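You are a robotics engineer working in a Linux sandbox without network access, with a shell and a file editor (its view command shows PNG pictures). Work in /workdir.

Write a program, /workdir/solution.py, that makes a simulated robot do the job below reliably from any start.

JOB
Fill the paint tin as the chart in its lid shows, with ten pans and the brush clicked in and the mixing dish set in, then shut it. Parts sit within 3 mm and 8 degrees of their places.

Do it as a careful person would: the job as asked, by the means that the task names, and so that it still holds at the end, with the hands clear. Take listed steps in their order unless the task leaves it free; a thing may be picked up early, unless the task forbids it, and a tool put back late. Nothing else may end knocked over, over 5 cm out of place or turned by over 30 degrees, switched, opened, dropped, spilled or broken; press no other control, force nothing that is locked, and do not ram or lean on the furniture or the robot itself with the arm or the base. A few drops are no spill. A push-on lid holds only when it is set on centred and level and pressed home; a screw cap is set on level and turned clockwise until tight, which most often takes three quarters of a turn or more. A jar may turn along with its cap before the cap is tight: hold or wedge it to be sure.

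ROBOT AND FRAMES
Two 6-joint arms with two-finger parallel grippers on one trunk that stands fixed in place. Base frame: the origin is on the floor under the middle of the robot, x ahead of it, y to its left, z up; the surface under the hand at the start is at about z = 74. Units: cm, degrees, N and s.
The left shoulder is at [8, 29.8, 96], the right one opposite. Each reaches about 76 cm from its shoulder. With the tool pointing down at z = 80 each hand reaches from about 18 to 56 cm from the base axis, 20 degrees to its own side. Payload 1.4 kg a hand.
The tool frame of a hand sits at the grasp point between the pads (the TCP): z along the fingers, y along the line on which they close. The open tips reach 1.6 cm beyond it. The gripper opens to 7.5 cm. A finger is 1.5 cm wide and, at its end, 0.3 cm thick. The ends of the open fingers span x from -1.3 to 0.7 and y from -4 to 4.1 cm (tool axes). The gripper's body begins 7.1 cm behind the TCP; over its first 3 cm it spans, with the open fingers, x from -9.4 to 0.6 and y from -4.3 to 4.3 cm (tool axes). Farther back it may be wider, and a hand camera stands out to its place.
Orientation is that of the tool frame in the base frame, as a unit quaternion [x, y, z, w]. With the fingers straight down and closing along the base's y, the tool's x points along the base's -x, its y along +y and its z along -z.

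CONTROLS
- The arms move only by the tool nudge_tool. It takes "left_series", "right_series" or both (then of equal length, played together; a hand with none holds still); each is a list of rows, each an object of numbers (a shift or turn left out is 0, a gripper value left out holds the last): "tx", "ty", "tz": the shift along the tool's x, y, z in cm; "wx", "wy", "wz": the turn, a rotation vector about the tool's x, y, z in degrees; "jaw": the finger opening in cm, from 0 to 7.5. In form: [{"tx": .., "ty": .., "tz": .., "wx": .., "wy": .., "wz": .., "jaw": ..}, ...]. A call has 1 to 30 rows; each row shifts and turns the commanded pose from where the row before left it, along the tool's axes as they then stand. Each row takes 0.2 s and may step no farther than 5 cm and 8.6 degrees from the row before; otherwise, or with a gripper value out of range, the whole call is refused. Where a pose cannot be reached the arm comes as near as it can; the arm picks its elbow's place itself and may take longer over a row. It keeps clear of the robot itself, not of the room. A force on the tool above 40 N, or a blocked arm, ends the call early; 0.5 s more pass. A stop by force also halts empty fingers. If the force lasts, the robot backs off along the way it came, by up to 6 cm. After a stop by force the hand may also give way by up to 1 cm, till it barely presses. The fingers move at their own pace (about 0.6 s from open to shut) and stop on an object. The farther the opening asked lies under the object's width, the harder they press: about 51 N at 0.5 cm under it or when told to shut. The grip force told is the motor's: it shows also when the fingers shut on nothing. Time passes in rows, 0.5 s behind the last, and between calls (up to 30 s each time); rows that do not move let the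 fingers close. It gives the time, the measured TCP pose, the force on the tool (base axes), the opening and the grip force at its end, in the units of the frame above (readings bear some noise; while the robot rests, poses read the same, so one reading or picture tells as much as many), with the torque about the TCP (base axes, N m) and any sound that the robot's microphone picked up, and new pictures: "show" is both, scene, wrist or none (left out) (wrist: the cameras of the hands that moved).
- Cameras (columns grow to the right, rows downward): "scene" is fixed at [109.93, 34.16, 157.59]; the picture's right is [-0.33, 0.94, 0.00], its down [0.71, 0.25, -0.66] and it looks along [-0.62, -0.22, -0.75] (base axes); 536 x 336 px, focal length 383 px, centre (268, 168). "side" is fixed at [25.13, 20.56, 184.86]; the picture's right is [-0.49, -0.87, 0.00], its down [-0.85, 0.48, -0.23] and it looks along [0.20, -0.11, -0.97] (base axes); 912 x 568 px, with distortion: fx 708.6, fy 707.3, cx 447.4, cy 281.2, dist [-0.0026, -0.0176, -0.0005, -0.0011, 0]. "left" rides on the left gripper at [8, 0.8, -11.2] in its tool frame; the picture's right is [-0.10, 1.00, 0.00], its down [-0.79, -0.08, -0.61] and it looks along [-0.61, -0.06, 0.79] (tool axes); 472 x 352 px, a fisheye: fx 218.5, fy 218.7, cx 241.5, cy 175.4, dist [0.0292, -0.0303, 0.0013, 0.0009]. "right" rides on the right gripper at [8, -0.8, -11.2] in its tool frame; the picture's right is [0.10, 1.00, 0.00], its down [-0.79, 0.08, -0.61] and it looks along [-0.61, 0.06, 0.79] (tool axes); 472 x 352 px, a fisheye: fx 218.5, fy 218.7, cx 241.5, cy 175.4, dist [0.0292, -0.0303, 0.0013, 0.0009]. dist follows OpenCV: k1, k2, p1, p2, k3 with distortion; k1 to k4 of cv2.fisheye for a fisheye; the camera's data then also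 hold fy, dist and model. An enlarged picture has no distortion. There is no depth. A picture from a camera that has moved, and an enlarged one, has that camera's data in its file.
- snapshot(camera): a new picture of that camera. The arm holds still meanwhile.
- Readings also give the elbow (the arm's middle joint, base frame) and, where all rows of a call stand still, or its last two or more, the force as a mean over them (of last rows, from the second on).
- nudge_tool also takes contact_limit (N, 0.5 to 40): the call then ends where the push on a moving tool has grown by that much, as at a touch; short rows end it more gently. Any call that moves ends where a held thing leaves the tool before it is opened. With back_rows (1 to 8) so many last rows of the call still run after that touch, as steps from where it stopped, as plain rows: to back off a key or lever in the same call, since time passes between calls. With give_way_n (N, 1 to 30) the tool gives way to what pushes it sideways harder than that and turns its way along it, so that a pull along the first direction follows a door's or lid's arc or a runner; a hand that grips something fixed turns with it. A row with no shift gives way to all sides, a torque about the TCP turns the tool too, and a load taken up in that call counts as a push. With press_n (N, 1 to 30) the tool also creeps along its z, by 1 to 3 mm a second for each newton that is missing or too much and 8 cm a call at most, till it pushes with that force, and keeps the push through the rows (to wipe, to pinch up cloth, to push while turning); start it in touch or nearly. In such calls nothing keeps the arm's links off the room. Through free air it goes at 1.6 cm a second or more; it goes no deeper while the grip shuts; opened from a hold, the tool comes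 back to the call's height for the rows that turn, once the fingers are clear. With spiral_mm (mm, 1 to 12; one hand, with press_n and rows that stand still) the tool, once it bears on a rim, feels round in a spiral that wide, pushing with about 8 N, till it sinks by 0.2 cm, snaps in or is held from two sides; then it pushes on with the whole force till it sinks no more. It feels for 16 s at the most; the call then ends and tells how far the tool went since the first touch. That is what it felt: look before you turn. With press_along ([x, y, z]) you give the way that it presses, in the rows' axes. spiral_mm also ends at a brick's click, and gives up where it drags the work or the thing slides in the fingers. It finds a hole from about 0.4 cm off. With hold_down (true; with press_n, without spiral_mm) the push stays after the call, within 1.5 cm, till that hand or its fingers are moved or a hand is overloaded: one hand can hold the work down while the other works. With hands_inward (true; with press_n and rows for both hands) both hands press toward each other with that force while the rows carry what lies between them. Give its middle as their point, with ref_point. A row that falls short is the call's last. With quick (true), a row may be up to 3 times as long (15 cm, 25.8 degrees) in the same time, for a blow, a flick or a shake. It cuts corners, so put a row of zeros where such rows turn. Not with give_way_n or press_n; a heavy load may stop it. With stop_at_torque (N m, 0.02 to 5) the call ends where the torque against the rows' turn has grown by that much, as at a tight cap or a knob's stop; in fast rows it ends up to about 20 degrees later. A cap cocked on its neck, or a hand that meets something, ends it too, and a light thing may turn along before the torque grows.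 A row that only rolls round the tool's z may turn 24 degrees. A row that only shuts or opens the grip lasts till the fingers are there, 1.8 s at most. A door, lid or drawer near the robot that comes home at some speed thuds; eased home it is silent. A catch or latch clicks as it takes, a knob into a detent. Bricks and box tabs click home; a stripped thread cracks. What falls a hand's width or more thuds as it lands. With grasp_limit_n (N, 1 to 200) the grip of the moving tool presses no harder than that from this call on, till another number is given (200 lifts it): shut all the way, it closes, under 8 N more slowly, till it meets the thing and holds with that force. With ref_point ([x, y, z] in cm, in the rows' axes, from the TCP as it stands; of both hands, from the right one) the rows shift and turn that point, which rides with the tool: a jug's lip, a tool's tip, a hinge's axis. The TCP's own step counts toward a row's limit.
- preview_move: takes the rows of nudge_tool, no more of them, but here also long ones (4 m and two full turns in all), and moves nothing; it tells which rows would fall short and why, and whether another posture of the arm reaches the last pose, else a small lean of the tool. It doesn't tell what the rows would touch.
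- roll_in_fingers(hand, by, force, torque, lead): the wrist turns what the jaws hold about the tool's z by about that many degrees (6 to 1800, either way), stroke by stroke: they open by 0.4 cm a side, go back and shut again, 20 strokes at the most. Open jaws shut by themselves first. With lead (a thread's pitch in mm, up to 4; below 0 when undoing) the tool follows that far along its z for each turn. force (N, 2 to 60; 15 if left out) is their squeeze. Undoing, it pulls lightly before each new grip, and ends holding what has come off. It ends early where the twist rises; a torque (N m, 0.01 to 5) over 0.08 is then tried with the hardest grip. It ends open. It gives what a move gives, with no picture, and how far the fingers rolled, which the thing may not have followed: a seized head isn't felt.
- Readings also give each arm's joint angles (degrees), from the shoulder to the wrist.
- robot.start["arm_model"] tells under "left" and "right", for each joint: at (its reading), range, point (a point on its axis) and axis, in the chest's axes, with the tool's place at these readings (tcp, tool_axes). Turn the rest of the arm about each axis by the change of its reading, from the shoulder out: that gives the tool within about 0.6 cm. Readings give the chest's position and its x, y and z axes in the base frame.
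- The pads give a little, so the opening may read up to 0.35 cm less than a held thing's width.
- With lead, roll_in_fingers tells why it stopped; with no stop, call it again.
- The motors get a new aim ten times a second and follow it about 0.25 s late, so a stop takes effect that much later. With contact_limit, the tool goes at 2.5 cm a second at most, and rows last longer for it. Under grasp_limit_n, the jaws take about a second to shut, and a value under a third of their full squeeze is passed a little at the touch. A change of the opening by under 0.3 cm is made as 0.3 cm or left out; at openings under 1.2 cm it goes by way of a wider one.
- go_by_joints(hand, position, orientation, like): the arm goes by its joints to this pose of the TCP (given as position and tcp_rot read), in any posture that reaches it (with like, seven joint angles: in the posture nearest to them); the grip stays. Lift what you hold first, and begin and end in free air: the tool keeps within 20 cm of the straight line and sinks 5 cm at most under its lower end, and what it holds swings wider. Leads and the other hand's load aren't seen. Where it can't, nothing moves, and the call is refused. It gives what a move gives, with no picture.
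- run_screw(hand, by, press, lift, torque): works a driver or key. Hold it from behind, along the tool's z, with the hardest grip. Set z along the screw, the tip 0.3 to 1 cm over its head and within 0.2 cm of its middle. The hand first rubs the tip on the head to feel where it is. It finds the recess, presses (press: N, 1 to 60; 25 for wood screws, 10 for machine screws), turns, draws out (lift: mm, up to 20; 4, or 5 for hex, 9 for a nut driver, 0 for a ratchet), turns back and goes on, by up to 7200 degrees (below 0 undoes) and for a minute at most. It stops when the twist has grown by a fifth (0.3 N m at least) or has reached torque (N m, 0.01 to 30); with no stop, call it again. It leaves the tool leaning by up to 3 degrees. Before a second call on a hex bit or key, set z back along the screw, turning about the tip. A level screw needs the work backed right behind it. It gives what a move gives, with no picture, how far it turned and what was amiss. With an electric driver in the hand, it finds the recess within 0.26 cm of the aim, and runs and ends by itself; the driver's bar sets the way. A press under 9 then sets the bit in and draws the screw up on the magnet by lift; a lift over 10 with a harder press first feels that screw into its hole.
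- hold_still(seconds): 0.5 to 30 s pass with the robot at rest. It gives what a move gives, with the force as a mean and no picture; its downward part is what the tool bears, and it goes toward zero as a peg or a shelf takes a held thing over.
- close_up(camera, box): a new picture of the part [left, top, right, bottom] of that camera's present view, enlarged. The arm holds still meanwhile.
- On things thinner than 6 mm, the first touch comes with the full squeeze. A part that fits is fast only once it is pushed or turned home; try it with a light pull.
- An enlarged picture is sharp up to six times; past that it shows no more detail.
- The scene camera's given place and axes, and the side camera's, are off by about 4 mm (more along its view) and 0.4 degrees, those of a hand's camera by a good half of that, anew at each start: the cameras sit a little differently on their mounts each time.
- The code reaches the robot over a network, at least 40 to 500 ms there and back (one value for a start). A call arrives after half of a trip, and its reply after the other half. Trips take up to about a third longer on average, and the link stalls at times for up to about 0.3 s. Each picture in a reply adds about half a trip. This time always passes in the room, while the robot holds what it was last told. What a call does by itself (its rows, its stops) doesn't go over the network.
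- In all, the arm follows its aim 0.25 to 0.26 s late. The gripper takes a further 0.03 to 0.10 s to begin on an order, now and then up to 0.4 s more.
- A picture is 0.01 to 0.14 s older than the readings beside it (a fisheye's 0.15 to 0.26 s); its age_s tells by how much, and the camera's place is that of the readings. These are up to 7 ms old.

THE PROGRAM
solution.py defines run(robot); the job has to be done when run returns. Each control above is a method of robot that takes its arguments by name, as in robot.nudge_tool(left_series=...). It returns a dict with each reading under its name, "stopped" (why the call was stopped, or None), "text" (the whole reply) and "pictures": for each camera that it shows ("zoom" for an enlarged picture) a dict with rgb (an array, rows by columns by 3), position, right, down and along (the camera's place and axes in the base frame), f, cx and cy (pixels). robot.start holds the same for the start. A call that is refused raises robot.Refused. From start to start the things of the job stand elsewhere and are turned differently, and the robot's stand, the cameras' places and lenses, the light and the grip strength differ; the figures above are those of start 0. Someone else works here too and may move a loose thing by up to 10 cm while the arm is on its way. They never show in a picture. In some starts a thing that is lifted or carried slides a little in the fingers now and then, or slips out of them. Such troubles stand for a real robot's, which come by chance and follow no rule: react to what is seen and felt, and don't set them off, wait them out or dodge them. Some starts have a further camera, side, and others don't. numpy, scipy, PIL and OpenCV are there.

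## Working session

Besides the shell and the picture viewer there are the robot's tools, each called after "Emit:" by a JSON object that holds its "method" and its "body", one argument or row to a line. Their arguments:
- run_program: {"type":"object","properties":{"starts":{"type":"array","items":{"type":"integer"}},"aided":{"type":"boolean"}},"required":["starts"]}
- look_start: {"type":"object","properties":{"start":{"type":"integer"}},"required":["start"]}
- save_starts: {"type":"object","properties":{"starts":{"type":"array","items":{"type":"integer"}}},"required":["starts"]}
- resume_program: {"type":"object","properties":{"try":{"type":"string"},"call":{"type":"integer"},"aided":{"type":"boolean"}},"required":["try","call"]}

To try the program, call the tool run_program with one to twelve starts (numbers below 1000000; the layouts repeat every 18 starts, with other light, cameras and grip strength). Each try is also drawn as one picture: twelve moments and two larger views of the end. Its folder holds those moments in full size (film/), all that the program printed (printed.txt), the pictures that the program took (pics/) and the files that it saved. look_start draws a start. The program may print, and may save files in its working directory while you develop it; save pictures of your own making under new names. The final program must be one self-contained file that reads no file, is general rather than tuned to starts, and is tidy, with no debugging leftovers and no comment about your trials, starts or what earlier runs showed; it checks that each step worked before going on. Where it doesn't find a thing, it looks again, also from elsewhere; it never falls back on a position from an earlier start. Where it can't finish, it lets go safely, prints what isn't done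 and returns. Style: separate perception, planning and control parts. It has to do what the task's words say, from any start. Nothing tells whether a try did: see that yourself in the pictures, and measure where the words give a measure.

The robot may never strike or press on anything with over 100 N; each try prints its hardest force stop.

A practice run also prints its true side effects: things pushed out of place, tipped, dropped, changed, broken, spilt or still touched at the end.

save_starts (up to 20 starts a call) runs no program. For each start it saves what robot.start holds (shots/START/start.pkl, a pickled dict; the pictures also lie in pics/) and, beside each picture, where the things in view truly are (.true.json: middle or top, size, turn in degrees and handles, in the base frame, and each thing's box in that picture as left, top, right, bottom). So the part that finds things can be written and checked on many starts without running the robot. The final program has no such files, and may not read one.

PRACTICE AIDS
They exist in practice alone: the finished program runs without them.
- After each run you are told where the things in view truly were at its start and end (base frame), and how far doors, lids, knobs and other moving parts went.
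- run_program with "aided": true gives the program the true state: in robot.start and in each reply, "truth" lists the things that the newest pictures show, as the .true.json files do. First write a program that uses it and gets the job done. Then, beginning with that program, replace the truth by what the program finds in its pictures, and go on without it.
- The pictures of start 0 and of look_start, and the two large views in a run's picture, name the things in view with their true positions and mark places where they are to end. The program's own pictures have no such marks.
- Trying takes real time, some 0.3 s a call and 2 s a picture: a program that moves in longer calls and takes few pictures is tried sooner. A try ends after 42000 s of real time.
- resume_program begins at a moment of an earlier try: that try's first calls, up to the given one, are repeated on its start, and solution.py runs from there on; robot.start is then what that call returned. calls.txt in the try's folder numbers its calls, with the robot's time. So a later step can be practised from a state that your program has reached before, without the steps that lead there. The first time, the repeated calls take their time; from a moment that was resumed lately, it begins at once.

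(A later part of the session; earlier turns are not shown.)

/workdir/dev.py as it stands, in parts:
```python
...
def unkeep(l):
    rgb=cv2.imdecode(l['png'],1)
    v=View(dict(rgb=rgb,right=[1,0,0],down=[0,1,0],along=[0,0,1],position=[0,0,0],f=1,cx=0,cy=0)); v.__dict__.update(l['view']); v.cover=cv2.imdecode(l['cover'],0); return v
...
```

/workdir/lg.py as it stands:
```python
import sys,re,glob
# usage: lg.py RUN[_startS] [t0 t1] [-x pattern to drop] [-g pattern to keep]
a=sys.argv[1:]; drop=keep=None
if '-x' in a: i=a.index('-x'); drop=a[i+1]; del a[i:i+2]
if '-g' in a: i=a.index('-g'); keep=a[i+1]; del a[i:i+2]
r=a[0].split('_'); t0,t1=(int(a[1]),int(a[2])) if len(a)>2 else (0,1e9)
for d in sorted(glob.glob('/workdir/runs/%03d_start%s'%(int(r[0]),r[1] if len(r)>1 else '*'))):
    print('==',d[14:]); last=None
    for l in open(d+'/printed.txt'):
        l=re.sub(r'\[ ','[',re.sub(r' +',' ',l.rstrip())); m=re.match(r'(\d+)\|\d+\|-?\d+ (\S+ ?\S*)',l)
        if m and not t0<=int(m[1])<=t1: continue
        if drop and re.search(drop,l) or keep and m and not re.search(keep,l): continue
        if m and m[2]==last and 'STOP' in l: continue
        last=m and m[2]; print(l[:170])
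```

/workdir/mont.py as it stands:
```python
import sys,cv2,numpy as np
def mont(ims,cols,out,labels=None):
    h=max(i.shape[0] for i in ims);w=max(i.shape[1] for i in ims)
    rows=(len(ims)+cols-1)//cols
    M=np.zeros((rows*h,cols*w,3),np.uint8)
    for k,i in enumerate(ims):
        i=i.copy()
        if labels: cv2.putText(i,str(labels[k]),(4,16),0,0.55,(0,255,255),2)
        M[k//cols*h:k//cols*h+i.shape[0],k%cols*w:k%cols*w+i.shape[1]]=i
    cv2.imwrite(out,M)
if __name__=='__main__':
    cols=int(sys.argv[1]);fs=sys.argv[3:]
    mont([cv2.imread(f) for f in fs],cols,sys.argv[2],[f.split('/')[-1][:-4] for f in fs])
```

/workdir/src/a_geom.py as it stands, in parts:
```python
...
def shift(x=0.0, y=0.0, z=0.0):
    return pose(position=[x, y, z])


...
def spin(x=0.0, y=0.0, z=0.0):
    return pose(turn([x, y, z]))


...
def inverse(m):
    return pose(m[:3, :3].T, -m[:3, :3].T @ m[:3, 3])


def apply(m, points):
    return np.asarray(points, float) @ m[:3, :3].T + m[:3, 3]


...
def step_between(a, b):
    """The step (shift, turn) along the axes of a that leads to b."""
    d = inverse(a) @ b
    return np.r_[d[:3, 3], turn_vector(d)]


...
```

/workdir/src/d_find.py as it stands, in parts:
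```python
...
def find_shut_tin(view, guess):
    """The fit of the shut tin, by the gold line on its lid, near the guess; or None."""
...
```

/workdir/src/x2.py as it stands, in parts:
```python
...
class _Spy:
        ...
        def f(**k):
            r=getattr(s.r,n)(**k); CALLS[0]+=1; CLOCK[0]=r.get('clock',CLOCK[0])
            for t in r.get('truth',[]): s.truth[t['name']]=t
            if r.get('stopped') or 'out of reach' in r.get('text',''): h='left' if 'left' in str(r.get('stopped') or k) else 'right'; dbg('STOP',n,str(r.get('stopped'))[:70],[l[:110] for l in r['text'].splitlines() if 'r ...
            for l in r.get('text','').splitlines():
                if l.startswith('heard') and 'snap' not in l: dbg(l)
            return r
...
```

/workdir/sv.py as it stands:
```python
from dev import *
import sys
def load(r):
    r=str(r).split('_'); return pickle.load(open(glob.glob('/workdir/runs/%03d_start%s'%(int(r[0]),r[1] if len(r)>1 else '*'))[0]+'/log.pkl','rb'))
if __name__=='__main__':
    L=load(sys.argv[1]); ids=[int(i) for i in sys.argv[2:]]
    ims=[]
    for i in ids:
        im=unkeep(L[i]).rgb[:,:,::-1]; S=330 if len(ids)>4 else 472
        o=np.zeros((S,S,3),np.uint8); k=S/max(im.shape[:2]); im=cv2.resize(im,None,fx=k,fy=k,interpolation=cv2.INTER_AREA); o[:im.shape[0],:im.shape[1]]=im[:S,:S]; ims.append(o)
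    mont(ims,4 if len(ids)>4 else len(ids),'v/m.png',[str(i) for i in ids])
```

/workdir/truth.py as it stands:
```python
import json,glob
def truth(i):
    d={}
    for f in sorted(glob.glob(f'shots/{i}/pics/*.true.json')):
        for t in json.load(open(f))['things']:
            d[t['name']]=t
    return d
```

View /workdir/v/m.png

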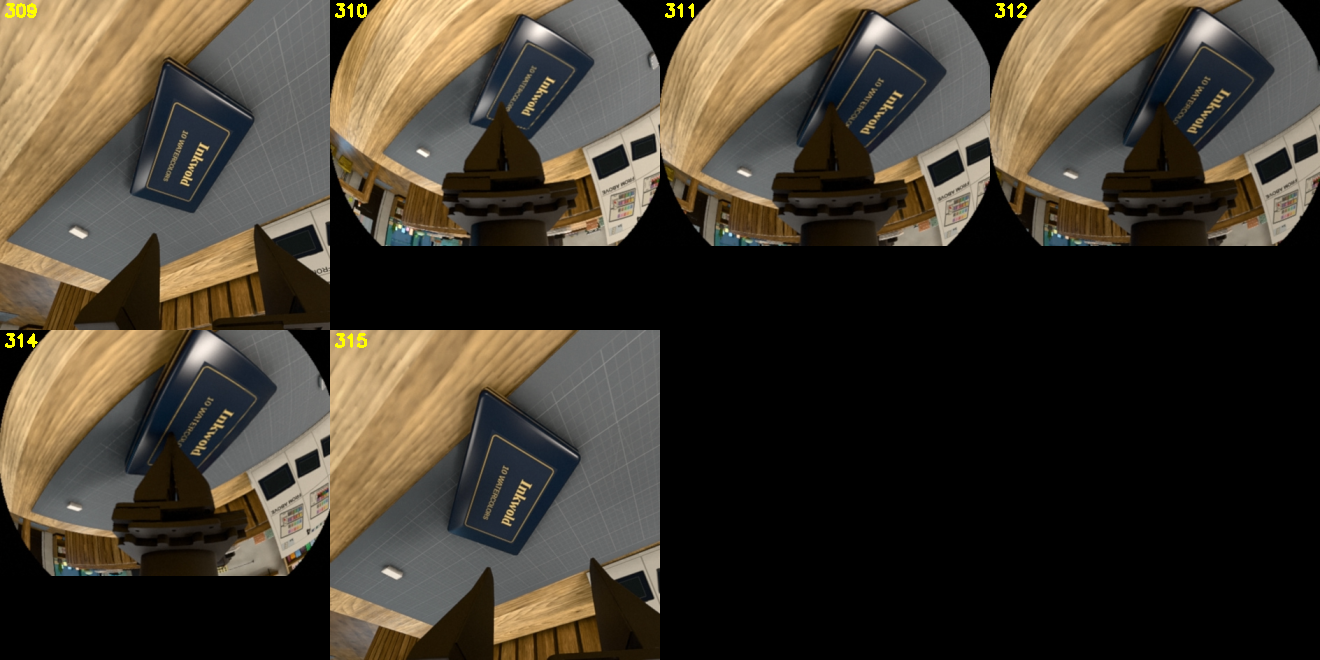

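```bash
cd /workdir && cat t32.py | head -30; grep -n "def unkeep" -A12 dev.py; cat > t39.py <<'E'
from sv import *
L=load('31_15')
tin=shift(48.3,3.9,74.8)@spin(z=-62)
for i in [309,310,311,312,313,314,315,316,317,319,320]:
    v=unkeep(L[i]); f=find_shut_tin(v,tin)
    print(i,np.round([f.share,f.count],2),np.round(step_between(tin,f.pose),2),'cam in tin',np.round(apply(inverse(f.pose),v.position),2),'sd',np.round(np.sqrt(np.diag(f.covariance)),2), np.round(v.position,1))
E
python3 t39.py
```

```text
from dev import *
from sv import load
import time
ims=[]
for r,ids in (('28_0',range(12,24)),('28_9',range(13,23))):
    L=load(r); tin=[l['tin'] for l in L if 'tin' in l][-1]
    for i in ids:
        v=unkeep(L[i]); t0=time.time()
        out=[]
        for g in (shift(),shift(6,-7,.7)@spin(z=20)):
            f=find_shut_tin(v,tin@g); out.append(f and (round(f.share,2),f.count,step_between(tin,f.pose).round(1),f.extra.round(2)))
        print(r,i,*out,'%.1fs'%(time.time()-t0))
35:def unkeep(l):
36-    rgb=cv2.imdecode(l['png'],1)
37-    v=View(dict(rgb=rgb,right=[1,0,0],down=[0,1,0],along=[0,0,1],position=[0,0,0],f=1,cx=0,cy=0)); v.__dict__.update(l['view']); v.cover=cv2.imdecode(l['cover'],0); return v
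38-def runlog(n): return pickle.load(open(glob.glob(f'/workdir/runs/{n:03d}_*')[0]+'/log.pkl','rb'))
39-def survey_logs():
40-    for d in sorted(glob.glob('/workdir/runs/01[12]_*')):
41-        L=pickle.load(open(d+'/log.pkl','rb')); yield int(d.split('start')[1]),L[:-1],L[-1]['truth']
42-def dbg(*a): pass
43-SHORT=lambda n:{'mixing':'dish','pocket':'brush'}.get(n.split()[0],n.split()[0])
44-CHART='yellow orange red pink purple blue teal green brown black'.split()
45-def true_scene(T):
46-    sc=Scene(); t=T['paint tin']; sc.tin=pose(turn([0,0,t['yaw']]),np.array(t['centre'])-[0,0,.6]); sc.chart=CHART
47-    sc.loose=[Part(SHORT(k),pose(turn([0,0,t['yaw']-90*('pocket' in k)]),t['centre'])) for k,t in T.items() if 'pan' in k or 'dish' in k or 'pocket' in k]
309 [  0.95 121.  ] [ 0.01  0.02 -0.34 -1.81 -0.71  0.87] cam in tin [-14.34  -6.88  29.27] sd [0.04 0.03 0.07 0.54 0.3  0.11 0.01] [ 36.   13.9 103.8]
310 [ 0.95 98.  ] [ 0.14  0.46 -1.02  3.19  1.38  1.25] cam in tin [-9.58 -7.39 21.35] sd [0.04 0.18 0.25 1.96 0.6  0.25 0.01] [36.8  7.7 94.9]
311 [ 1. 88.] [ 0.07  1.11 -1.25  4.13  1.49  1.89] cam in tin [-8.25 -9.33 16.39] sd [0.03 0.36 0.36 2.3  0.5  0.35 0.01] [36.3  5.9 89.4]
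312 [ 0.94 82.  ] [ 0.03  1.22 -1.47  6.25  2.05  2.04] cam in tin [-8.25 -8.89 16.36] sd [0.05 0.35 0.34 2.43 0.45 0.34 0.01] [36.3  5.8 88.9]
313 [ 0.92 79.  ] [ 0.03  1.   -1.26  4.61  1.9   1.93] cam in tin [-7.94 -9.53 15.53] sd [0.03 0.41 0.39 2.5  0.42 0.31 0.01] [36.1  5.4 88.5]
314 [ 0.91 93.  ] [ 0.03  1.14 -1.45  5.45  1.77  1.76] cam in tin [-7.71 -9.49 15.41] sd [0.03 0.37 0.34 2.22 0.38 0.23 0.01] [36.2  5.3 88. ]
315 [  0.95 122.  ] [ 0.15 -0.02 -0.42  1.   -0.36  0.91] cam in tin [-14.22  -3.8   28.01] sd [0.03 0.03 0.05 0.59 0.25 0.1  0.  ] [ 37.6  14.3 102.2]
316 [  0.95 119.  ] [ 0.12  0.16 -0.13  0.05 -0.78  0.65] cam in tin [-8.   -5.16 20.85] sd [0.02 0.03 0.05 0.58 0.33 0.13 0.01] [40.   8.7 95.4]
317 [ 0.94 91.  ] [ 0.1   0.17 -0.39  1.89 -0.04  1.  ] cam in tin [-8.33 -3.7  15.86] sd [0.02 0.05 0.06 0.97 0.23 0.14 0.01] [40.8  9.1 90.1]
319 [  0.97 114.  ] [ 0.02 -0.08 -0.21 -0.55 -0.33  0.62] cam in tin [-8.21 -4.61 20.9 ] sd [0.02 0.04 0.05 0.71 0.33 0.14 0.01] [40.4  9.  95.5]
320 [ 0.93 94.  ] [ 0.1   0.19 -0.35  1.65 -0.1   1.06] cam in tin [-8.33 -4.03 15.85] sd [0.02 0.05 0.06 0.94 0.26 0.14 0.01] [40.5  9.  90.2]
```

```bash
cd /workdir && cat src/e_parts.py && cat src/f_refit.py
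```

```text
# =============================================================================
# Perception: finding the parts and telling their colours
# =============================================================================

# Each paint's colour as a share of the white beside it.
PAINTS = {"yellow": (1.0, 0.85, 0.14), "orange": (1.0, 0.55, 0.14), "red": (0.86, 0.12, 0.17),
          "pink": (0.98, 0.46, 0.73), "purple": (0.5, 0.23, 0.71), "blue": (0.18, 0.36, 0.8),
          "teal": (0.08, 0.69, 0.72), "green": (0.26, 0.66, 0.15), "brown": (0.54, 0.3, 0.12),
          "black": (0.13, 0.13, 0.14), "grey": (0.62, 0.65, 0.68), "white": (1.0, 1.0, 0.98)}
GLARES = np.linspace(0.0, 0.4, 9)


class Part:
    """A part as last seen. A pan whose paint is not in sight has the name "blank"."""

    def __init__(self, name, part_pose, share=1.0, half=None):
        self.name, self.pose, self.share = name, part_pose, share
        self.half = {"dish": DISH_HALF, "brush": BRUSH_HALF}.get(name, PAN_HALF) if half is None else half

    @property
    def position(self):
        return self.pose[:3, 3]

    @property
    def corners(self):
        return apply(self.pose, box_corners(self.half))

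    @property
    def upright(self):
        return self.pose[2, 2] > 0.62

    def at(self, part_pose):
        return Part(self.name, part_pose, self.share, self.half)

    def apart(self, place):
        """The level distance of the part's middle from a place."""
        return length((self.position - place)[:2])

    def distance(self, points):
        """How far points are from the part's box."""
        outside = np.abs(apply(inverse(self.pose), points)) - self.half
        return np.linalg.norm(np.maximum(outside, 0.0), axis=-1)


def colour_costs(colour):
    """How badly each paint explains a colour, allowing for shade and for glare."""
    costs = []
    for paint in PAINTS.values():
        options = (np.array(paint) ** 2 + GLARES[:, None] ** 2) ** 0.5
        gains = options @ colour / np.sum(options ** 2, 1)
        misses = np.linalg.norm(options * gains[:, None] - colour, axis=1)
        costs.append(np.min((misses / 0.07) ** 2 + (np.log(gains + 1e-3) / 0.17) ** 2 + (GLARES / 0.25) ** 2))
    return np.array(costs)


def face_points(half_x, half_y, z):
    x, y = np.meshgrid(np.linspace(-half_x, half_x, 5), np.linspace(-half_y, half_y, 7))
    return np.column_stack([x.ravel(), y.ravel(), np.full(x.size, z)])


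def paint_name(view, pan):
    """The name of the paint in a pan at this pose."""
    paint = np.median(view.colours(view.project(apply(pan, face_points(0.55, 1.1, 0.47)))), 0)
    rim = np.concatenate([np.linspace(a, b, 8) for a, b, _ in rectangle_sides([0, 0, 0.5], 0.9, 1.45, 0.2)])
    white = view.colours(view.project(apply(pan, rim)))
    white = white[np.argsort(white.sum(1))[len(white) // 2:]].mean(0)
    return list(PAINTS)[int(np.argmin(colour_costs(paint / np.maximum(white, 1.0))))]


def chart_costs(view, fit):
    """For each of CELLS, how badly each paint explains its patch in the lid; None if out of sight."""
    costs = []
    for x, y in CELLS:
        patch = fit.pose @ lid_frame(fit.extra[0]) @ shift(x, LID_Y + y, CHART_Z)
        inside = apply(patch, face_points(0.55, 1.2, 0.0))
        beside = apply(patch @ shift(y=np.sign(y) * 2.05), face_points(0.6, 0.05, 0.0))
        seen = view.in_sight(inside), view.in_sight(beside)
        if min(seen[0].mean(), seen[1].mean()) < 0.4:
            costs.append(None)
            continue
        colour, white = (np.median(view.colours(view.project(points[keep])), 0)
                         for points, keep in zip((inside, beside), seen))
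        costs.append(colour_costs(colour / np.maximum(white, 1.0)))
    return costs


def read_chart(readings):
    """The paint that the chart shows for each of CELLS, from chart_costs of views; None if unclear."""
    costs = [[cost for cost in cell if cost is not None] for cell in zip(*readings)]
    if not all(costs):
        return None
    costs = np.array([np.min(cell, 0) for cell in costs])
    cells, paints = linear_sum_assignment(costs)
    return [list(PAINTS)[i] for i in paints] if costs[cells, paints].max() < 25 else None


def shows_chart(view, fit, chart):
    """Whether most patches in sight have the colours that they should have at this fit."""
    if chart is None:
        return True
    agree = [list(PAINTS)[int(cost.argmin())] == name
             for name, cost in zip(chart, chart_costs(view, fit)) if cost is not None]
    return sum(agree) >= 0.5 * len(agree)


def paint_outlines(view, scale):
    """Corners of four-sided patches, as large as a pan's paint, that a white rim encloses."""
    white = cv2.GaussianBlur(view.rgb.min(axis=2), (0, 0), 0.7).astype(np.float32)
    size = int(0.8 * scale) | 1
    white /= cv2.blur(cv2.dilate(white, np.ones((size, size))), (size, size)) + 1.0
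    rgb = cv2.GaussianBlur(view.rgb, (0, 0), 0.7).astype(np.float32)
    greyness = rgb.min(axis=2) / (rgb.max(axis=2) + 15.0)
    masks = [white < level for level in (0.35, 0.45, 0.55, 0.65, 0.73, 0.8, 0.87)]
    masks += [greyness < level for level in (0.35, 0.5, 0.65)]
    found = []
    for mask in masks:
        for contour in cv2.findContours(mask.astype(np.uint8), cv2.RETR_LIST, cv2.CHAIN_APPROX_SIMPLE)[0]:
            area = -cv2.contourArea(contour, oriented=True)
            if not 0.6 < area / scale ** 2 < 9.0:
                continue
            hull = cv2.convexHull(contour)
            if area < 0.88 * cv2.contourArea(hull) or len(hull) < 4:
                continue
            corners = cv2.approxPolyN(hull, 4).reshape(-1, 2).astype(np.float32)
            if (area > 0.88 * cv2.contourArea(corners) and view.shows(corners).all()
                    and all(length(corners.mean(0) - c.mean(0)) > 0.1 * scale for c in found)):
                found.append(corners)
    return found


def poses_from_outline(view, corners):
    """The poses of a pan that put its paint's corners at these pixels."""
    rays = view.rays(corners)
    ahead = unit(rays.mean(0))
    across = unit(np.cross(view.pose[:3, 1], ahead))
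    camera = pose(np.column_stack([across, np.cross(ahead, across), ahead]), view.position)
    rays = rays @ camera[:3, :3]
    flat = rays[:, :2] / rays[:, 2:]
    if cv2.contourArea(flat.astype(np.float32), oriented=True) > 0:
        flat = flat[::-1]
    model = np.array([[1, 1, 0], [-1, 1, 0], [-1, -1, 0], [1, -1, 0]]) * np.r_[PAINT_HALF, 0]
    poses = []
    for first in (0, 1):
        _, turns, shifts, _ = cv2.solvePnPGeneric(model, np.roll(flat, first, 0), np.eye(3), None,
                                                  flags=cv2.SOLVEPNP_IPPE)
        poses += [camera @ pose(cv2.Rodrigues(r)[0], t.ravel()) @ shift(z=-PAN_HALF[2])
                  for r, t in zip(turns, shifts) if np.isfinite(r).all()]
    return poses


def fit_block(view, model, guess, reaches=(0.15, 0.1, 0.06, 0.04, 0.03)):
    return fit_edges([(view, model)], guess, [1, 1, 1, 15, 15, 15], reaches)


def at_height(view, part_pose, height):
    """Whether a part's distance suits a part that lies at about this height."""
    return abs(part_pose[2, 3] - height) < 1.0 + 0.09 * length(part_pose[:3, 3] - view.position)


def find_pans(view, near):
    """The pans whose paint shows in an enlarged picture of the surroundings of a point."""
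    parts = []
    for corners in paint_outlines(view, view.scale_at(near)):
        fits = [fit_block(view, pan_edges, guess) for guess in poses_from_outline(view, corners)
                if abs(guess[2, 3] - near[2]) < 0.25 * length(near - view.position)]
        parts += [Part(paint_name(view, fit.pose), fit.pose, fit.share + 0.1 * (fit.pose[2, 2] - 1))
                  for fit in fits if fit.count > 60 and at_height(view, fit.pose, near[2])]
    return best_apart([part for part in parts if part.share > 0.55])


def best_apart(parts):
    """Of parts that claim the same place, the ones that fit best."""
    kept = []
    for part in sorted(parts, key=lambda part: -part.share):
        if all(part.apart(other.position) > 1.4 for other in kept):
            kept.append(part)
    return kept


def patches(view, mask, height, least):
    """Middle, yaw of the short side and sizes of the patches of a mask, laid on a level plane."""
    found = []
    for contour in cv2.findContours(mask.astype(np.uint8), cv2.RETR_EXTERNAL, cv2.CHAIN_APPROX_SIMPLE)[0]:
        points = view.onto_plane(contour[:, 0], shift(z=height))[:, :2].astype(np.float32)
        if len(points) > 3 and cv2.contourArea(points) > least:
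            middle, (a, b), yaw = cv2.minAreaRect(points)
            found.append((np.r_[middle, height], yaw if a < b else yaw + 90, min(a, b), max(a, b)))
    return found


def white_patches(view, near):
    white = cv2.GaussianBlur(view.rgb.min(axis=2), (0, 0), 1.5).astype(np.float32)
    ground, top = np.median(white[view.cover == 0]), np.percentile(white, 99.8)
    masks = [cv2.morphologyEx((white > ground + level * (top - ground)).astype(np.uint8), cv2.MORPH_OPEN,
                              np.ones((5, 5))) for level in (0.3, 0.6)]
    return [patch for mask in masks for patch in patches(view, mask, near[2] + 0.3, 1.2)]


COARSE = (0.7, 0.5, 0.35, 0.2, 0.1, 0.06, 0.04)


def dish_sights(view, dish):
    """The view for the dish's border, and with its light tones spread out for the wells."""
    top = np.percentile(view.sample(view.whiteness, view.project(apply(dish, face_points(1.3, 4.0, 0.55)))), 85)
    light = view.in_channel((view.whiteness / max(top, 0.05) - 0.55) / 0.5)
    return [(view, dish_edges), (light, lambda eye, _: WELL_EDGES)]


def fit_dish(view, guess, spread=(1, 1, 1, 5, 5, 10), reaches=COARSE):
    border = fit_edges([(view, dish_edges)], guess, spread, reaches[:-2])
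    return fit_edges(dish_sights(view, border.pose), border.pose, spread, (0.2, 0.12, 0.08, 0.05))


def find_dish(view, near):
    """The dish, as a list of one or none."""
    fits = [fit_dish(view, pose(turn([0, 0, yaw]), middle - 0.3 * UP))
            for middle, yaw, short, long in white_patches(view, near) if 7.0 < long < 11.0 and 2.0 < short < 5.5]
    return best_apart([Part("dish", fit.pose, fit.share) for fit in fits
                       if fit.share > 0.6 and fit.count > 90 and at_height(view, fit.pose, near[2])])[:1]


LIES = [spin(x=180), spin(y=90), spin(y=-90), spin(x=90), spin(x=-90)]


def find_toppled(view, near, known):
    """Pans that lie on a side or face down, among the white patches of a picture."""
    parts = []
    for middle, yaw, short, long in white_patches(view, near):
        if long > 5.0 or any(part.distance(middle) < 0.7 for part in known):
            continue
        for lie, angle in itertools.product(LIES, (0, 90)):
            guess = pose(turn([0, 0, yaw + angle]), middle - 0.3 * UP) @ lie
            facing = unit(apply(inverse(guess), view.position))[2] > 0.2
            fit = fit_edges([(view, pan_edges if facing else pan_outline)], guess,
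                            [0.7, 0.7, 0.7, 6, 6, 6], COARSE[1:])
            if fit.share > 0.7 and fit.count > 25 and at_height(view, fit.pose, near[2]):
                parts.append(Part(paint_name(view, fit.pose) if facing else "blank", fit.pose, fit.share))
    return best_apart(parts)


def brush_sights(view):
    """The view measured by the handle's red, the ferrule's gold and the hair's brown, each with its edges."""
    r, g, b = np.moveaxis(view.rgb.astype(np.float32), 2, 0)
    red = (r - 2.2 * g + 0.8 * np.minimum(b, g)) / (r + 20) / 0.6
    gold = (g - 0.5 * r - 0.8 * b) / (g + 30) / 0.25 + 0.3
    brown = 1.0 - b / (np.percentile(b, 85) + 10.0)
    return [(view.in_channel(red), handle_edges), (view.in_channel(gold), ferrule_edges),
            (view.in_channel(brown), hair_edges)]


def fit_brush(sights, guess, spread, reaches):
    return fit_edges(sights, guess, [*np.multiply(spread, [1, 1, 1, 1, 0.001, 1]), 0.05, 0.05], reaches, [0.0, 0.0])


def shows_ferrule(sights, brush):
    """Whether the handle's red gives way to gold where this pose of the brush has its ferrule."""
    red, gold = sights[0][0], sights[1][0]
    points = np.concatenate([apply(brush, np.outer(np.linspace(2.1, 3.2, 8), ALONG) + [x, 0, 0]) for x in (-0.2, 0, 0.2)])
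    pixels = red.project(points)[red.in_sight(points)]
    return (len(pixels) > 7 and np.median(red.sample(red.whiteness, pixels)) < 0.4
            and np.percentile(gold.sample(gold.whiteness, pixels), 65) > 0.5)


def find_brush(view, near):
    """The brush, as a list of one or none."""
    sights = brush_sights(view)
    size = int(0.35 * view.scale_at(near)) | 1
    red = cv2.morphologyEx((sights[0][0].whiteness > 0.5).astype(np.uint8), cv2.MORPH_CLOSE, np.ones((size, size)))
    parts = []
    for middle, yaw, short, long in patches(view, red, near[2] + 0.4, 1.5):
        if 2.2 * short < long < 10.0 and short < 1.8:
            for flip, back in itertools.product((0, 180), (1.85 - long / 2, long / 2 - 5.2)):
                guess = pose(turn([0, 0, yaw + flip]), middle) @ shift(y=-back)
                fit = fit_brush(sights, guess, [1.5, 1.5, 1.5, 3, 3, 8], (1.2, 0.9) + COARSE)
                if fit.share > 0.6 and shows_ferrule(sights, fit.pose) and at_height(view, fit.pose, near[2] + 0.4):
                    parts.append(Part("brush", fit.pose, fit.share))
    return sorted(parts, key=lambda part: -part.share)[:1]


def find_parts(view, near):
    """All the parts in an enlarged picture of the surroundings of a point."""
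    parts = find_dish(view, near) + find_brush(view, near)
    parts += [pan for pan in find_pans(view, near) if all(part.distance(pan.position) > 0.3 for part in parts)]
    return parts + find_toppled(view, near, parts)


def find_spots(view):
    """Places on the table where something small stands out from its ground, the plainest first."""
    cell, span = 0.3, 45.0
    plane = shift(*view.position[:2], LYING_Z)
    image, seen = view.plan_view(plane, (-span, span), (-span, span), cell)
    lab = cv2.cvtColor(image, cv2.COLOR_RGB2LAB)
    ground = cv2.medianBlur(lab, 27).astype(np.float32)
    change = lab - ground
    change[..., 0] *= np.where(change[..., 0] > 0, 0.6, 0.3)
    strength = cv2.GaussianBlur(np.linalg.norm(change, axis=2), (0, 0), 1.5)
    grain = cv2.medianBlur(np.minimum(10 * strength, 255).astype(np.uint8), 35) / 10
    strength *= cv2.erode(seen.astype(np.uint8), np.ones((5, 5))) / (1.5 + grain)
    peaks = (strength == cv2.dilate(strength, np.ones((13, 13)))) & (strength > 1.5)
    rows, columns = np.nonzero(peaks)
    order = np.argsort(-strength[peaks])
    places = np.column_stack([columns * cell - span, rows * cell - span, 0 * rows])[order]
    return list(zip(apply(plane, places), strength[peaks][order]))


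def is_bare(view, place, radius):
    """Whether a picture shows one even colour all round a place."""
    image, seen = view.plan_view(pose(position=place), (-radius, radius), (-radius, radius), 0.2)
    image = cv2.medianBlur(image, 5).astype(np.float32)
    colour = np.median(image[seen], 0) if seen.mean() > 0.8 else np.inf
    return bool(np.abs(image[seen] - colour).max(initial=0) < 14 + 0.15 * np.mean(colour) < np.inf)
# =============================================================================
# Perception: measuring a known part anew, where it lies or in the fingers
# =============================================================================

FINE = (0.15, 0.1, 0.06, 0.04, 0.03)


def fit_part(view, part, spread, reaches):
    """The fit of a part's edges, starting from where the part is taken to be."""
    if part.name == "dish":
        return fit_dish(view, part.pose, spread, reaches)
    if part.name == "brush":
        return fit_brush(brush_sights(view), part.pose, spread, reaches)
    facing = part.name != "blank" and unit(apply(inverse(part.pose), view.position))[2] > 0.1
    return fit_edges([(view, pan_edges if facing else pan_outline)], part.pose, spread, reaches)


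def fit_held_pan(view, part, spread, reaches):
    shade = view.in_channel(((view.rgb.min(axis=2) + 8.0) / 255) ** 0.65)
    return fit_edges([(view, near_paint_edges), (shade, far_rim_edges)], part.pose, spread, reaches)


def fit_paint(view, part, spread, reaches):
    return fit_edges([(view, paint_edges)], part.pose, spread, reaches)


def refit_part(view, part, starts, spread, enough, fitter=fit_part):
    """The part as a view shows it, searched from a few starting poses; None if none fits."""
    best = None
    for start in starts:
        for reaches in (FINE, (0.5, 0.35, 0.25) + FINE):
            fit = fitter(view, part.at(part.pose @ start), spread, reaches)
            if fit.count > 25 and (best is None or fit.share > best.share):
                best = fit
        if best is not None and best.share > enough + 0.25:
            break
    return Part(part.name, best.pose, best.share) if best is not None and best.share > enough else None


def refit_lying(view, part):
    starts = [shift()] + [shift(*(0.6 * sign * axis)) for axis in np.eye(3) for sign in (-1, 1)]
    return refit_part(view, part, starts, [1, 1, 1, 2 if part.name == "brush" else 4, 4, 5], 0.47)


def refit_held(view, part, anew):
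    """A held part; it may have slid along the pads or turned about the line on which they close.

    Pans and the brush are best known from before, so their pose stays for as long as it fits.
    """
    if part.name == "brush" and not anew:
        still = refit_part(view, part, [shift()], [0.1, 0.3, 1e-3, 0.5, 1, 1.5], 0.68)
        if still is not None:
            return still
    if part.name in ("dish", "brush"):
        spread = [0.1, 0.8, 0.4, 8, 1.5, 1.5]
        starts = [shift(y=y) @ spin(x=pitch) for y, pitch in ((0, 0), (0, 8), (0, -8), (0.8, 0), (-0.8, 0))]
        return refit_part(view, part, starts, spread, 0.45)
    bare = copy.copy(view)
    bare.cover = np.zeros_like(view.cover)
    still = fit_edges([(bare, near_paint_edges)], part.pose, [1e-3, 0.2, 1e-3, 0.2, 1e-2, 0.5], (0.2, 0.15, 0.1, 0.08))
    if still.share > 0.8 and not anew:
        return Part(part.name, still.pose, still.share)
    starts = [shift(), shift(z=-0.3), spin(y=15), spin(y=-15), shift(x=0.4), shift(x=-0.4), shift(z=-0.6)]
    return refit_part(bare, part, starts, [0.4, 0.1, 0.4, 1, 12, 1], 0.68, fit_held_pan)


def refit_seated(view, part):
    """A part in the tin, taken to lie at about its seat's height."""
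    starts = [shift(x, y) for x, y in ((0, 0), (0.4, 0), (-0.4, 0), (0, 0.4), (0, -0.4))]
    if part.name in ("dish", "brush"):
        return refit_part(view, part, starts, [0.5, 0.5, 0.02, 2, 2, 4], 0.4)
    found = refit_part(view, part, starts, [0.5, 0.5, 0.02, 2, 8, 4], 0.5, fit_paint)
    return found if found is not None and paint_name(view, found.pose) == part.name else None


def fit_fingers(view, tool, jaw):
    """Where the fingers are in a hand camera's picture, as a pose of the tool."""
    view.cover[:] = 0
    sights = [(view, lambda eye, _: finger_edges(jaw, eye))]
    starts = [shift()] + [shift(x, y) for x in (-0.4, 0.0, 0.4) for y in (-0.35, 0.0, 0.35)]
    return max((fit_edges(sights, tool @ start, [0.3, 0.3, 0.3, 0.01, 0.01, 0.01], (0.35, 0.25) + FINE[:-1])
                for start in starts), key=lambda fit: fit.share)
```

```bash
cd /workdir && python3 lg.py 31 -g "DONE|PART|MISSING|set down|pull|STOP|drag" | cut -c1-110 | awk '{printf "%s ; ", $0} /DONE|==/{print ""}' | sed 's/|[0-9]*|[0-9]* / /g'
```

```text
== 031_start0 ; 
32 MISSING () ([0.99 -0.15 -0. ] 68.42) ; 32 PART yellow 0 yellow [63.95 31.07 74.79] ; 119 DONE yellow True True ; 
119 PART orange 0 orange [57.87 -6.02 74.63] ; 166 set down [50.3 2.83 75.22] [-1.4 0. 5.3] ; 172 PART orange 1 orange [50.3 2.83 75.22] ; 264 DONE orange True True ; 
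264 PART red 0 red [48.09 37.74 74.76] ; 347 DONE red True True ; 
347 PART pink 0 pink [40.06 -15.57 75.08] ; 448 DONE pink True True ; 
448 PART purple 0 purple [52.81 33.32 74.63] ; 511 DONE purple True True ; 
511 PART blue 0 blue [45.78 -6.47 79.07] ; 517 STOP nudge_tool None (left hand out of reach, approached as far as the arm can: row 20 (row 20: jo ; 523 PART blue 1 blue [49.53 -8.92 75.28] ; 595 DONE blue True True ; 
595 PART teal 0 teal [50.04 -23.41 78.11] ; 686 DONE teal True True ; 
686 PART green 0 green [68.36 23.68 74.81] ; 796 DONE green True True ; 
796 PART brown 0 brown [65.9 -0.24 74.65] ; 848 set down [56.17 25.48 75.05] [-4.5 0.1 5.9] ; 853 PART brown 1 brown [56.17 25.48 75.05] ; 908 DONE brown True True ; 
908 PART black 0 black [50.83 47.57 74.95] ; 952 DONE black True True ; 
952 PART dish 0 dish [65.41 13.88 74.89] ; 1021 set down [56.9 12.98 75.1 ] [-6. 2.2 5.1] ; 1027 PART dish 1 dish [56.9 12.98 75.1 ] ; 1064 DONE dish True False ; 
1064 PART brush 0 brush [64.13 43.38 76. ] ; 1133 DONE brush True True ; 
The tin is filled and shut. ; == 031_start15 ; 
52 MISSING () ([0.99 0.12 0. ] 70.71) ; 52 PART purple 0 purple [42.03 42.04 75.11] ; 107 DONE purple True True ; 
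107 PART pink 0 pink [37.55 1.3 74.43] ; 158 DONE pink True True ; 
158 PART red 0 red [50.31 40.7 75.03] ; 209 DONE red True True ; 
209 PART orange 0 orange [60.14 -28.98 75.9 ] ; 269 set down [53.06 -7.71 75.56] [-8.5 -4.8 4.6] ; 275 PART orange 1 orange [53.06 -7.71 75.56] ; 338 DONE orange True True ; 
338 PART yellow 0 yellow [57.91 32.24 74.78] ; 410 DONE yellow True True ; 
410 PART black 0 black [55.11 41.15 74.76] ; 476 DONE black True True ; 
476 PART brown 0 brown [61.7 -3.59 74.67] ; 502 PART brown 1 brown [61.65 -3.88 75.5 ] ; 548 set down [52.93 -6.89 75.85] [-6. -4.8 4. ] ; 553 PART brown 2 brown [52.93 -6.89 75.85] ; 643 DONE brown True True ; 
643 PART green 0 green [40.97 32.52 75.16] ; 714 DONE green True True ; 
714 PART teal 0 teal [69.45 -10.93 73.7 ] ; 783 set down [53. -7.8 75.65] [-2.2 -1.7 4.7] ; 789 PART teal 1 teal [53. -7.8 75.65] ; 882 DONE teal True True ; 
882 PART blue 0 blue [47.36 -29.16 75.13] ; 1075 DONE blue True True ; 
1075 PART dish 0 dish [47.54 28.46 75.02] ; 1132 DONE dish True False ; 
1132 PART brush 0 brush [63.77 40.3 75.2 ] ; 1184 DONE brush True True ; 
1193 drag (0 [-4.56 -5.75 2.18] [2.77 0.69 0.01 -0.03 -0.36 28. ]) ; 1299 STOP nudge_tool stopped in row 3 (left hand): the arm was blocked (hand on something o () [39. 60 ; Not done: the lid was not heard and seen to shut. ; == 031_start2 ; 
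49 MISSING () ([1. -0.01 -0. ] 69.85) ; 49 PART yellow 0 yellow [54.69 39.34 75.29] ; 62 PART yellow 1 yellow [45.38 36.8 75.36] ; 126 DONE yellow True True ; 
126 PART orange 0 orange [61.6 -18.48 75.46] ; 209 DONE orange True True ; 
209 PART red 0 red [61.65 23.66 73.93] ; 272 DONE red True True ; 
272 PART pink 0 pink [37.76 -10.33 75.12] ; 317 DONE pink True True ; 
317 PART purple 0 purple [38.71 38.29 74.82] ; 370 DONE purple True True ; 
370 PART blue 0 blue [47.59 -32.12 75.73] ; 451 STOP nudge_tool stopped in row 3 (right hand): the arm was blocked (hand on something () [49. 62.  ; 502 DONE blue True True ; 
502 PART teal 0 teal [59.58 -8.49 77.5 ] ; 595 STOP nudge_tool stopped in row 4 (left hand): the arm was blocked (hand on something o () [38. 57. ; 618 DONE teal True True ; 
618 PART green 0 green [67.12 10.6 73.75] ; 647 set down [50.67 -5.55 75.1 ] [-3.5 5. 4. ] ; 653 PART green 1 green [50.67 -5.55 75.1 ] ; 701 DONE green True True ; 
701 PART brown 0 brown [56.52 -33.04 77.42] ; 748 DONE brown True True ; 
748 PART black 0 black [46.89 43. 75.36] ; 797 DONE black True True ; 
797 PART dish 0 dish [55.41 47.74 74.74] ; 842 DONE dish True False ; 
842 PART brush 0 brush [63.21 39.87 75.06] ; 932 set down [40.31 -7.77 75.18] [-1.6 3. 4.9] ; 938 PART brush 1 brush [40.31 -7.77 75.18] ; 967 PART brush 2 brush [41.39 -5.63 74.93] ; 1063 set down [42.7 31.51 74.76] [-3.8 0.2 6.5] ; 1068 PART brush 3 brush [42.7 31.51 74.76] ; 1153 set down [43.04 33.84 75.02] [-4.7 -0.1 7.7] ; 1158 PART brush 4 brush [43.04 33.84 75.02] ; 1247 set down [40.24 31.45 74.92] [-4.1 0.4 6.8] ; 1252 PART brush 5 brush [40.24 31.45 74.92] ; 1288 PART brush 6 brush [39.43 31.65 73.87] ; 1327 DONE brush True True ; 
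The tin is filled and shut. ; 
```

```bash
cd /workdir && python3 lg.py 31_2 842 1300 -x "see tin|aim" | cut -c1-100 | sed 's/|[0-9]*|/|/' | awk '{printf "%s ; ", $0} /sunk|set down|gripped/{print ""}'
```

```text
== 031_start2 ; 842|173 seated dish (0.78 [0.06 0. 0.1 -0.15 -0.46 0.02]) ; 842|173 DONE dish True False ; 842|173 PART brush 0 brush [63.21 39.87 75.06] ; 847|174 hover brush ((brush 0.94)) [-0.99 -0.19 0.44 0.42 -0. 1.08] ; 847|174 plan 3.44 4 16 0.90 True ; 856|177 astride (0.81 [0.03 0.09 -0.03] 0.34) ; 858|177 gripped 0.76 ; 
870|178 line up 0.05 ; 870|179 held None ; 932|187 set down [40.31 -7.77 75.18] [-1.6 3. 4.9] ; 
938|187 PART brush 1 brush [40.31 -7.77 75.18] ; 948|188 hover brush ((brush 0.74)) [-0.15 2.38 -0.3 4.69 -2.33 6.2 ] ; 948|188 plan 0.26 11 0 0.90 True ; 967|191 PART brush 2 brush [41.39 -5.63 74.93] ; 978|192 hover brush ((brush 0.96)) [-2.66 -1.93 -0.38 -2.86 0.22 2.04] ; 978|192 plan 2.35 -10 0 0.90 True ; 987|195 astride (0.76 [-0.02 -0.24 0.31] 0.74) ; 989|195 gripped 0.76 ; 
1000|196 line up 0.05 ; 1000|197 held None ; 1063|205 set down [42.7 31.51 74.76] [-3.8 0.2 6.5] ; 
1068|205 PART brush 3 brush [42.7 31.51 74.76] ; 1070|206 hover brush ((brush 0.96)) [-0.14 -0.07 0.31 2.52 -4.47 0.1 ] ; 1070|206 plan 0.12 4 0 0.90 True ; 1082|209 astride (0.82 [0.06 0.09 -0. ] 0.34) ; 1083|209 gripped 0.76 ; 
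1095|210 line up 0.04 ; 1095|211 held None ; 1153|219 set down [43.04 33.84 75.02] [-4.7 -0.1 7.7] ; 
1158|219 PART brush 4 brush [43.04 33.84 75.02] ; 1161|220 hover brush ((brush 0.97)) [-0.2 -0.03 0.05 2.27 -4.22 0.22] ; 1161|220 plan 0.10 4 0 0.90 True ; 1169|223 astride (0.86 [-0.12 0.09 0.02] 0.69) ; 1171|223 gripped 0.76 ; 
1183|224 line up 0.04 ; 1183|225 held None ; 1247|233 set down [40.24 31.45 74.92] [-4.1 0.4 6.8] ; 
1252|233 PART brush 5 brush [40.24 31.45 74.92] ; 1254|234 hover brush ((brush 0.96)) [-0.73 0.21 -1.11 3.27 -4.63 -4.51] ; 1254|234 plan 0.14 4 0 0.90 True ; 1263|237 astride (0.84 [1. -0.1 1.85] 0.93) ; 1288|239 PART brush 6 brush [39.43 31.65 73.87] ; 1290|240 hover brush () [-0.93 0.46 -0.02 -1.23 0. 0.52] ; 1290|240 plan 2.17 18 0 0.90 True ; 1299|243 astride (0.77 [0.03 0.49 0.04] 1.93) ; 1300|243 gripped 0.73 ; 
The tin is filled and shut. ; 
```

```bash
cd /workdir && python3 sv.py 31_2 179 197 211 225 245 187 237 243; python3 lg.py 31_2 860 940 | cut -c1-120 | head -30
```

```text
== 031_start2
867|598|178 see tin (0.99 300 [-0.11 -0.08 -0.03 0.79 0.57 -0.15] [-0.15])
870|599|178 line up 0.05
870|600|179 held None
932|632|187 set down [40.31 -7.77 75.18] [-1.6 3. 4.9]
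938|636|187 PART brush 1 brush [40.31 -7.77 75.18]
The tin is filled and shut.
```

View /workdir/v/m.png

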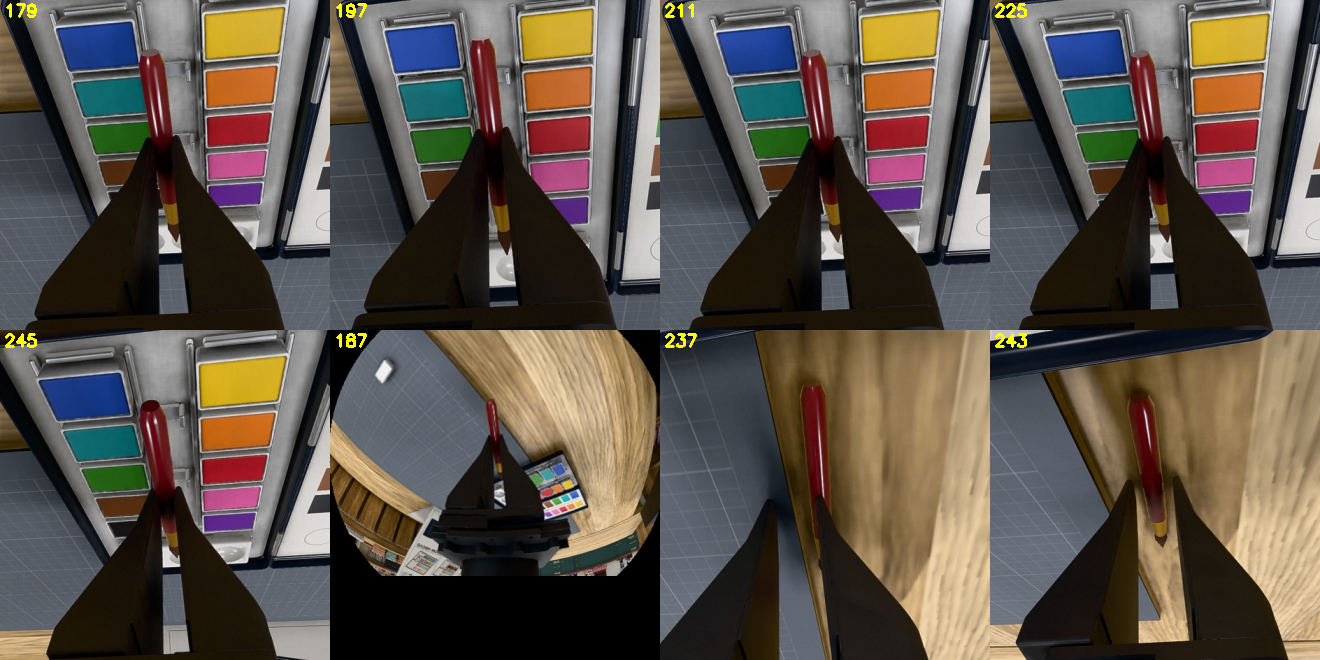

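```bash
cd /workdir && grep -n "def handle_edges" -B32 -A32 src/c_shapes.py; sed -n 1,34p dev.py; python3 sv.py 31_2 180 181 182 183 184 185 186 187
```

```text
148-
149-
150-WELL_EDGES = well_edges()
151-
152-
153-def dish_edges(eye, extra=()):
154-    """The border of the dish's top."""
155-    outline = block_edges(eye, DISH_HALF, 0.03, (0.1, 0.15, 0.15), 8)
156-    return outline.only(outline.points[:, 2] > 0.4) + top_edges(eye, DISH_HALF + [0.025, 0.025, -0.01], 16)
157-
158-
159-def brush_edges(eye, profile, count):
160-    """The outline of a stretch of the brush; profile lists (place along it, radius) pairs."""
161-    edges = Edges()
162-    across = np.cross(ALONG, unit(eye * [1, 0, 1]))
163-    for (y0, r0), (y1, r1) in zip(profile, profile[1:]):
164-        for side in (-across, across):
165-            start, end = ALONG * y0 + r0 * side, ALONG * y1 + r1 * side
166-            trim = 0.12 * unit(end - start)
167-            edges.add(start + trim, end - trim, -side, max(2, round(count * (y1 - y0))))
168-    return edges
169-
170-
171-def ring_edges(eye, place, radius, inward):
172-    """The middle of the ring round the brush at a place along it, as the eye sees it."""
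173-    edges = Edges()
174-    toward = unit(eye * [1, 0, 1])
175-    middle, run = ALONG * place + 0.96 * radius * toward, 0.5 * radius * np.cross(ALONG, toward)
176-    edges.add(middle - run, middle + run, inward * ALONG, 6, 2.0)
177-    return edges
178-
179-
180:def handle_edges(eye, extra):
181-    """The brush's handle; extra holds how much thicker than they are handle and ferrule seem."""
182-    profile = np.array([(-5.2, 0.25), (-4.65, 0.44), (1.85, 0.44)]) + [0, extra[0]]
183-    return brush_edges(eye, profile, 3) + ring_edges(eye, -5.2, 0.25 if eye[1] > -5.2 else -0.25, 1)
184-
185-
186-def ferrule_edges(eye, extra):
187-    profile = np.array([(1.85, 0.44), (3.45, 0.3)]) + [0, extra[1]]
188-    return brush_edges(eye, profile, 4) + ring_edges(eye, 1.85, 0.44, 1) + ring_edges(eye, 3.45, 0.3, -1)
189-
190-
191-def hair_edges(eye, extra):
192-    return brush_edges(eye, [(4.0, 0.335), (5.1, 0.045)], 7)
193-
194-
195-def finger_edges(jaw, eye):
196-    """The outline of the two fingertips in the tool's frame."""
197-    edges = Edges()
198-    for side in (-1, 1):
199-        def outer(up):
200-            return [0.6, side * (jaw / 2 + 0.271 + 0.178 * up), TIP_Z - up]
201-
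202-        def inner(x, up):
203-            return [x, side * (jaw / 2 + 0.015 + 0.016 * up), TIP_Z - up]
204-
205-        edges.add(outer(0.3), outer(1.8), [0, side, 0], 12)
206-        edges.add([0.6, side * (jaw / 2 + 0.03), 1.467], [0.6, side * (jaw / 2 + 0.1), 1.467], UP, 2, 3)
207-        if jaw / 2 - side * eye[1] > 0.6:
208-            edges.add(inner(-1.002, 0.3), inner(-2.943, 3.0), [0, -side, 0], 14)
209-            edges.add(inner(0.4, 0.0), inner(-0.55, 0.0), [0, -side, 0], 5)
210-    return edges
211-
212-
import sys,pickle,json,glob
for f in sorted(glob.glob('/workdir/src/[a-w]_*.py')): exec(compile(open(f).read(),f,'exec'))
from mont import mont
from truth import truth
np.set_printoptions(precision=3,suppress=True,linewidth=200)
def loadpic(f):
    d=json.load(open(f[:-4]+'.json')); d['rgb']=cv2.imread(f)[:,:,::-1].copy(); return d
def save(name,rgb): cv2.imwrite('/workdir/v/'+name+'.png',np.ascontiguousarray(rgb[:,:,::-1]))
def meas(r,h): return pose(Rotation.from_quat(r[h+'_tcp_rot']).as_matrix(),r[h+'_position'])
def draw(v,edges,S=2,im=None,col=(255,0,0),rad=16):
    if im is None: im=cv2.resize(v.rgb,None,fx=S,fy=S,interpolation=cv2.INTER_CUBIC)
    px=v.project(edges.points); ok=v.shows(px)&~v.covered(px)&(edges.rows[:,9]>0)
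    for p in (px[ok]+.5)*S-.5: cv2.circle(im,tuple((p*16).astype(int)),rad,col,-1,cv2.LINE_AA,4)
    return im
def drawfit(v,model,f,**k): return draw(v,model(apply(inverse(f.pose),v.position),f.extra).placed(f.pose),**k)
def plot(series,w=500,h=300,title=''):
    im=np.full((h,w,3),255,np.uint8)
    X=np.concatenate([s[0] for s in series]);Y=np.concatenate([s[1] for s in series])
    x0,x1,y0,y1=X.min(),X.max()+1e-9,Y.min(),Y.max()+1e-9
    f=lambda x,y:np.column_stack([50+(np.asarray(x)-x0)/(x1-x0)*(w-60),h-25-(np.asarray(y)-y0)/(y1-y0)*(h-45)]).astype(int)
    for t in np.linspace(0,1,5):
        p=f([x0+t*(x1-x0)],[y0+t*(y1-y0)])[0]
        cv2.line(im,(p[0],20),(p[0],h-25),(220,220,220));cv2.line(im,(50,p[1]),(w-10,p[1]),(220,220,220))
        cv2.putText(im,f'{x0+t*(x1-x0):.2f}',(p[0]-20,h-8),0,.4,(0,0,0));cv2.putText(im,f'{y0+t*(y1-y0):.2f}',(2,p[1]+4),0,.4,(0,0,0))
    for s,c in zip(series,[(200,0,0),(0,0,200),(0,150,0),(0,150,200),(150,0,150),(100,100,0)]*3):
        P=f(s[0],s[1]); cv2.polylines(im,[P],False,c,1,cv2.LINE_AA)
        for p in P: cv2.circle(im,tuple(p),2,c,-1)
    cv2.putText(im,title,(55,14),0,.5,(0,0,0))
    return im
MOUNT=np.array([[-0.097, -0.7872, -0.609, 7.9408], [0.9953, -0.0768, -0.0592, 0.7652], [-0.0002, -0.6118, 0.791, -11.153], [0.0, 0.0, 0.0, 1.0]])
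_u,_,_vt=np.linalg.svd(MOUNT[:3,:3]);MOUNT[:3,:3]=_u@_vt
def tint(v,im):
    m=cv2.resize(v.cover,im.shape[1::-1],interpolation=cv2.INTER_NEAREST)>0
    im=im.copy(); im[m]=(im[m]*.6+np.array([0,100,0])).astype(np.uint8); return im
```

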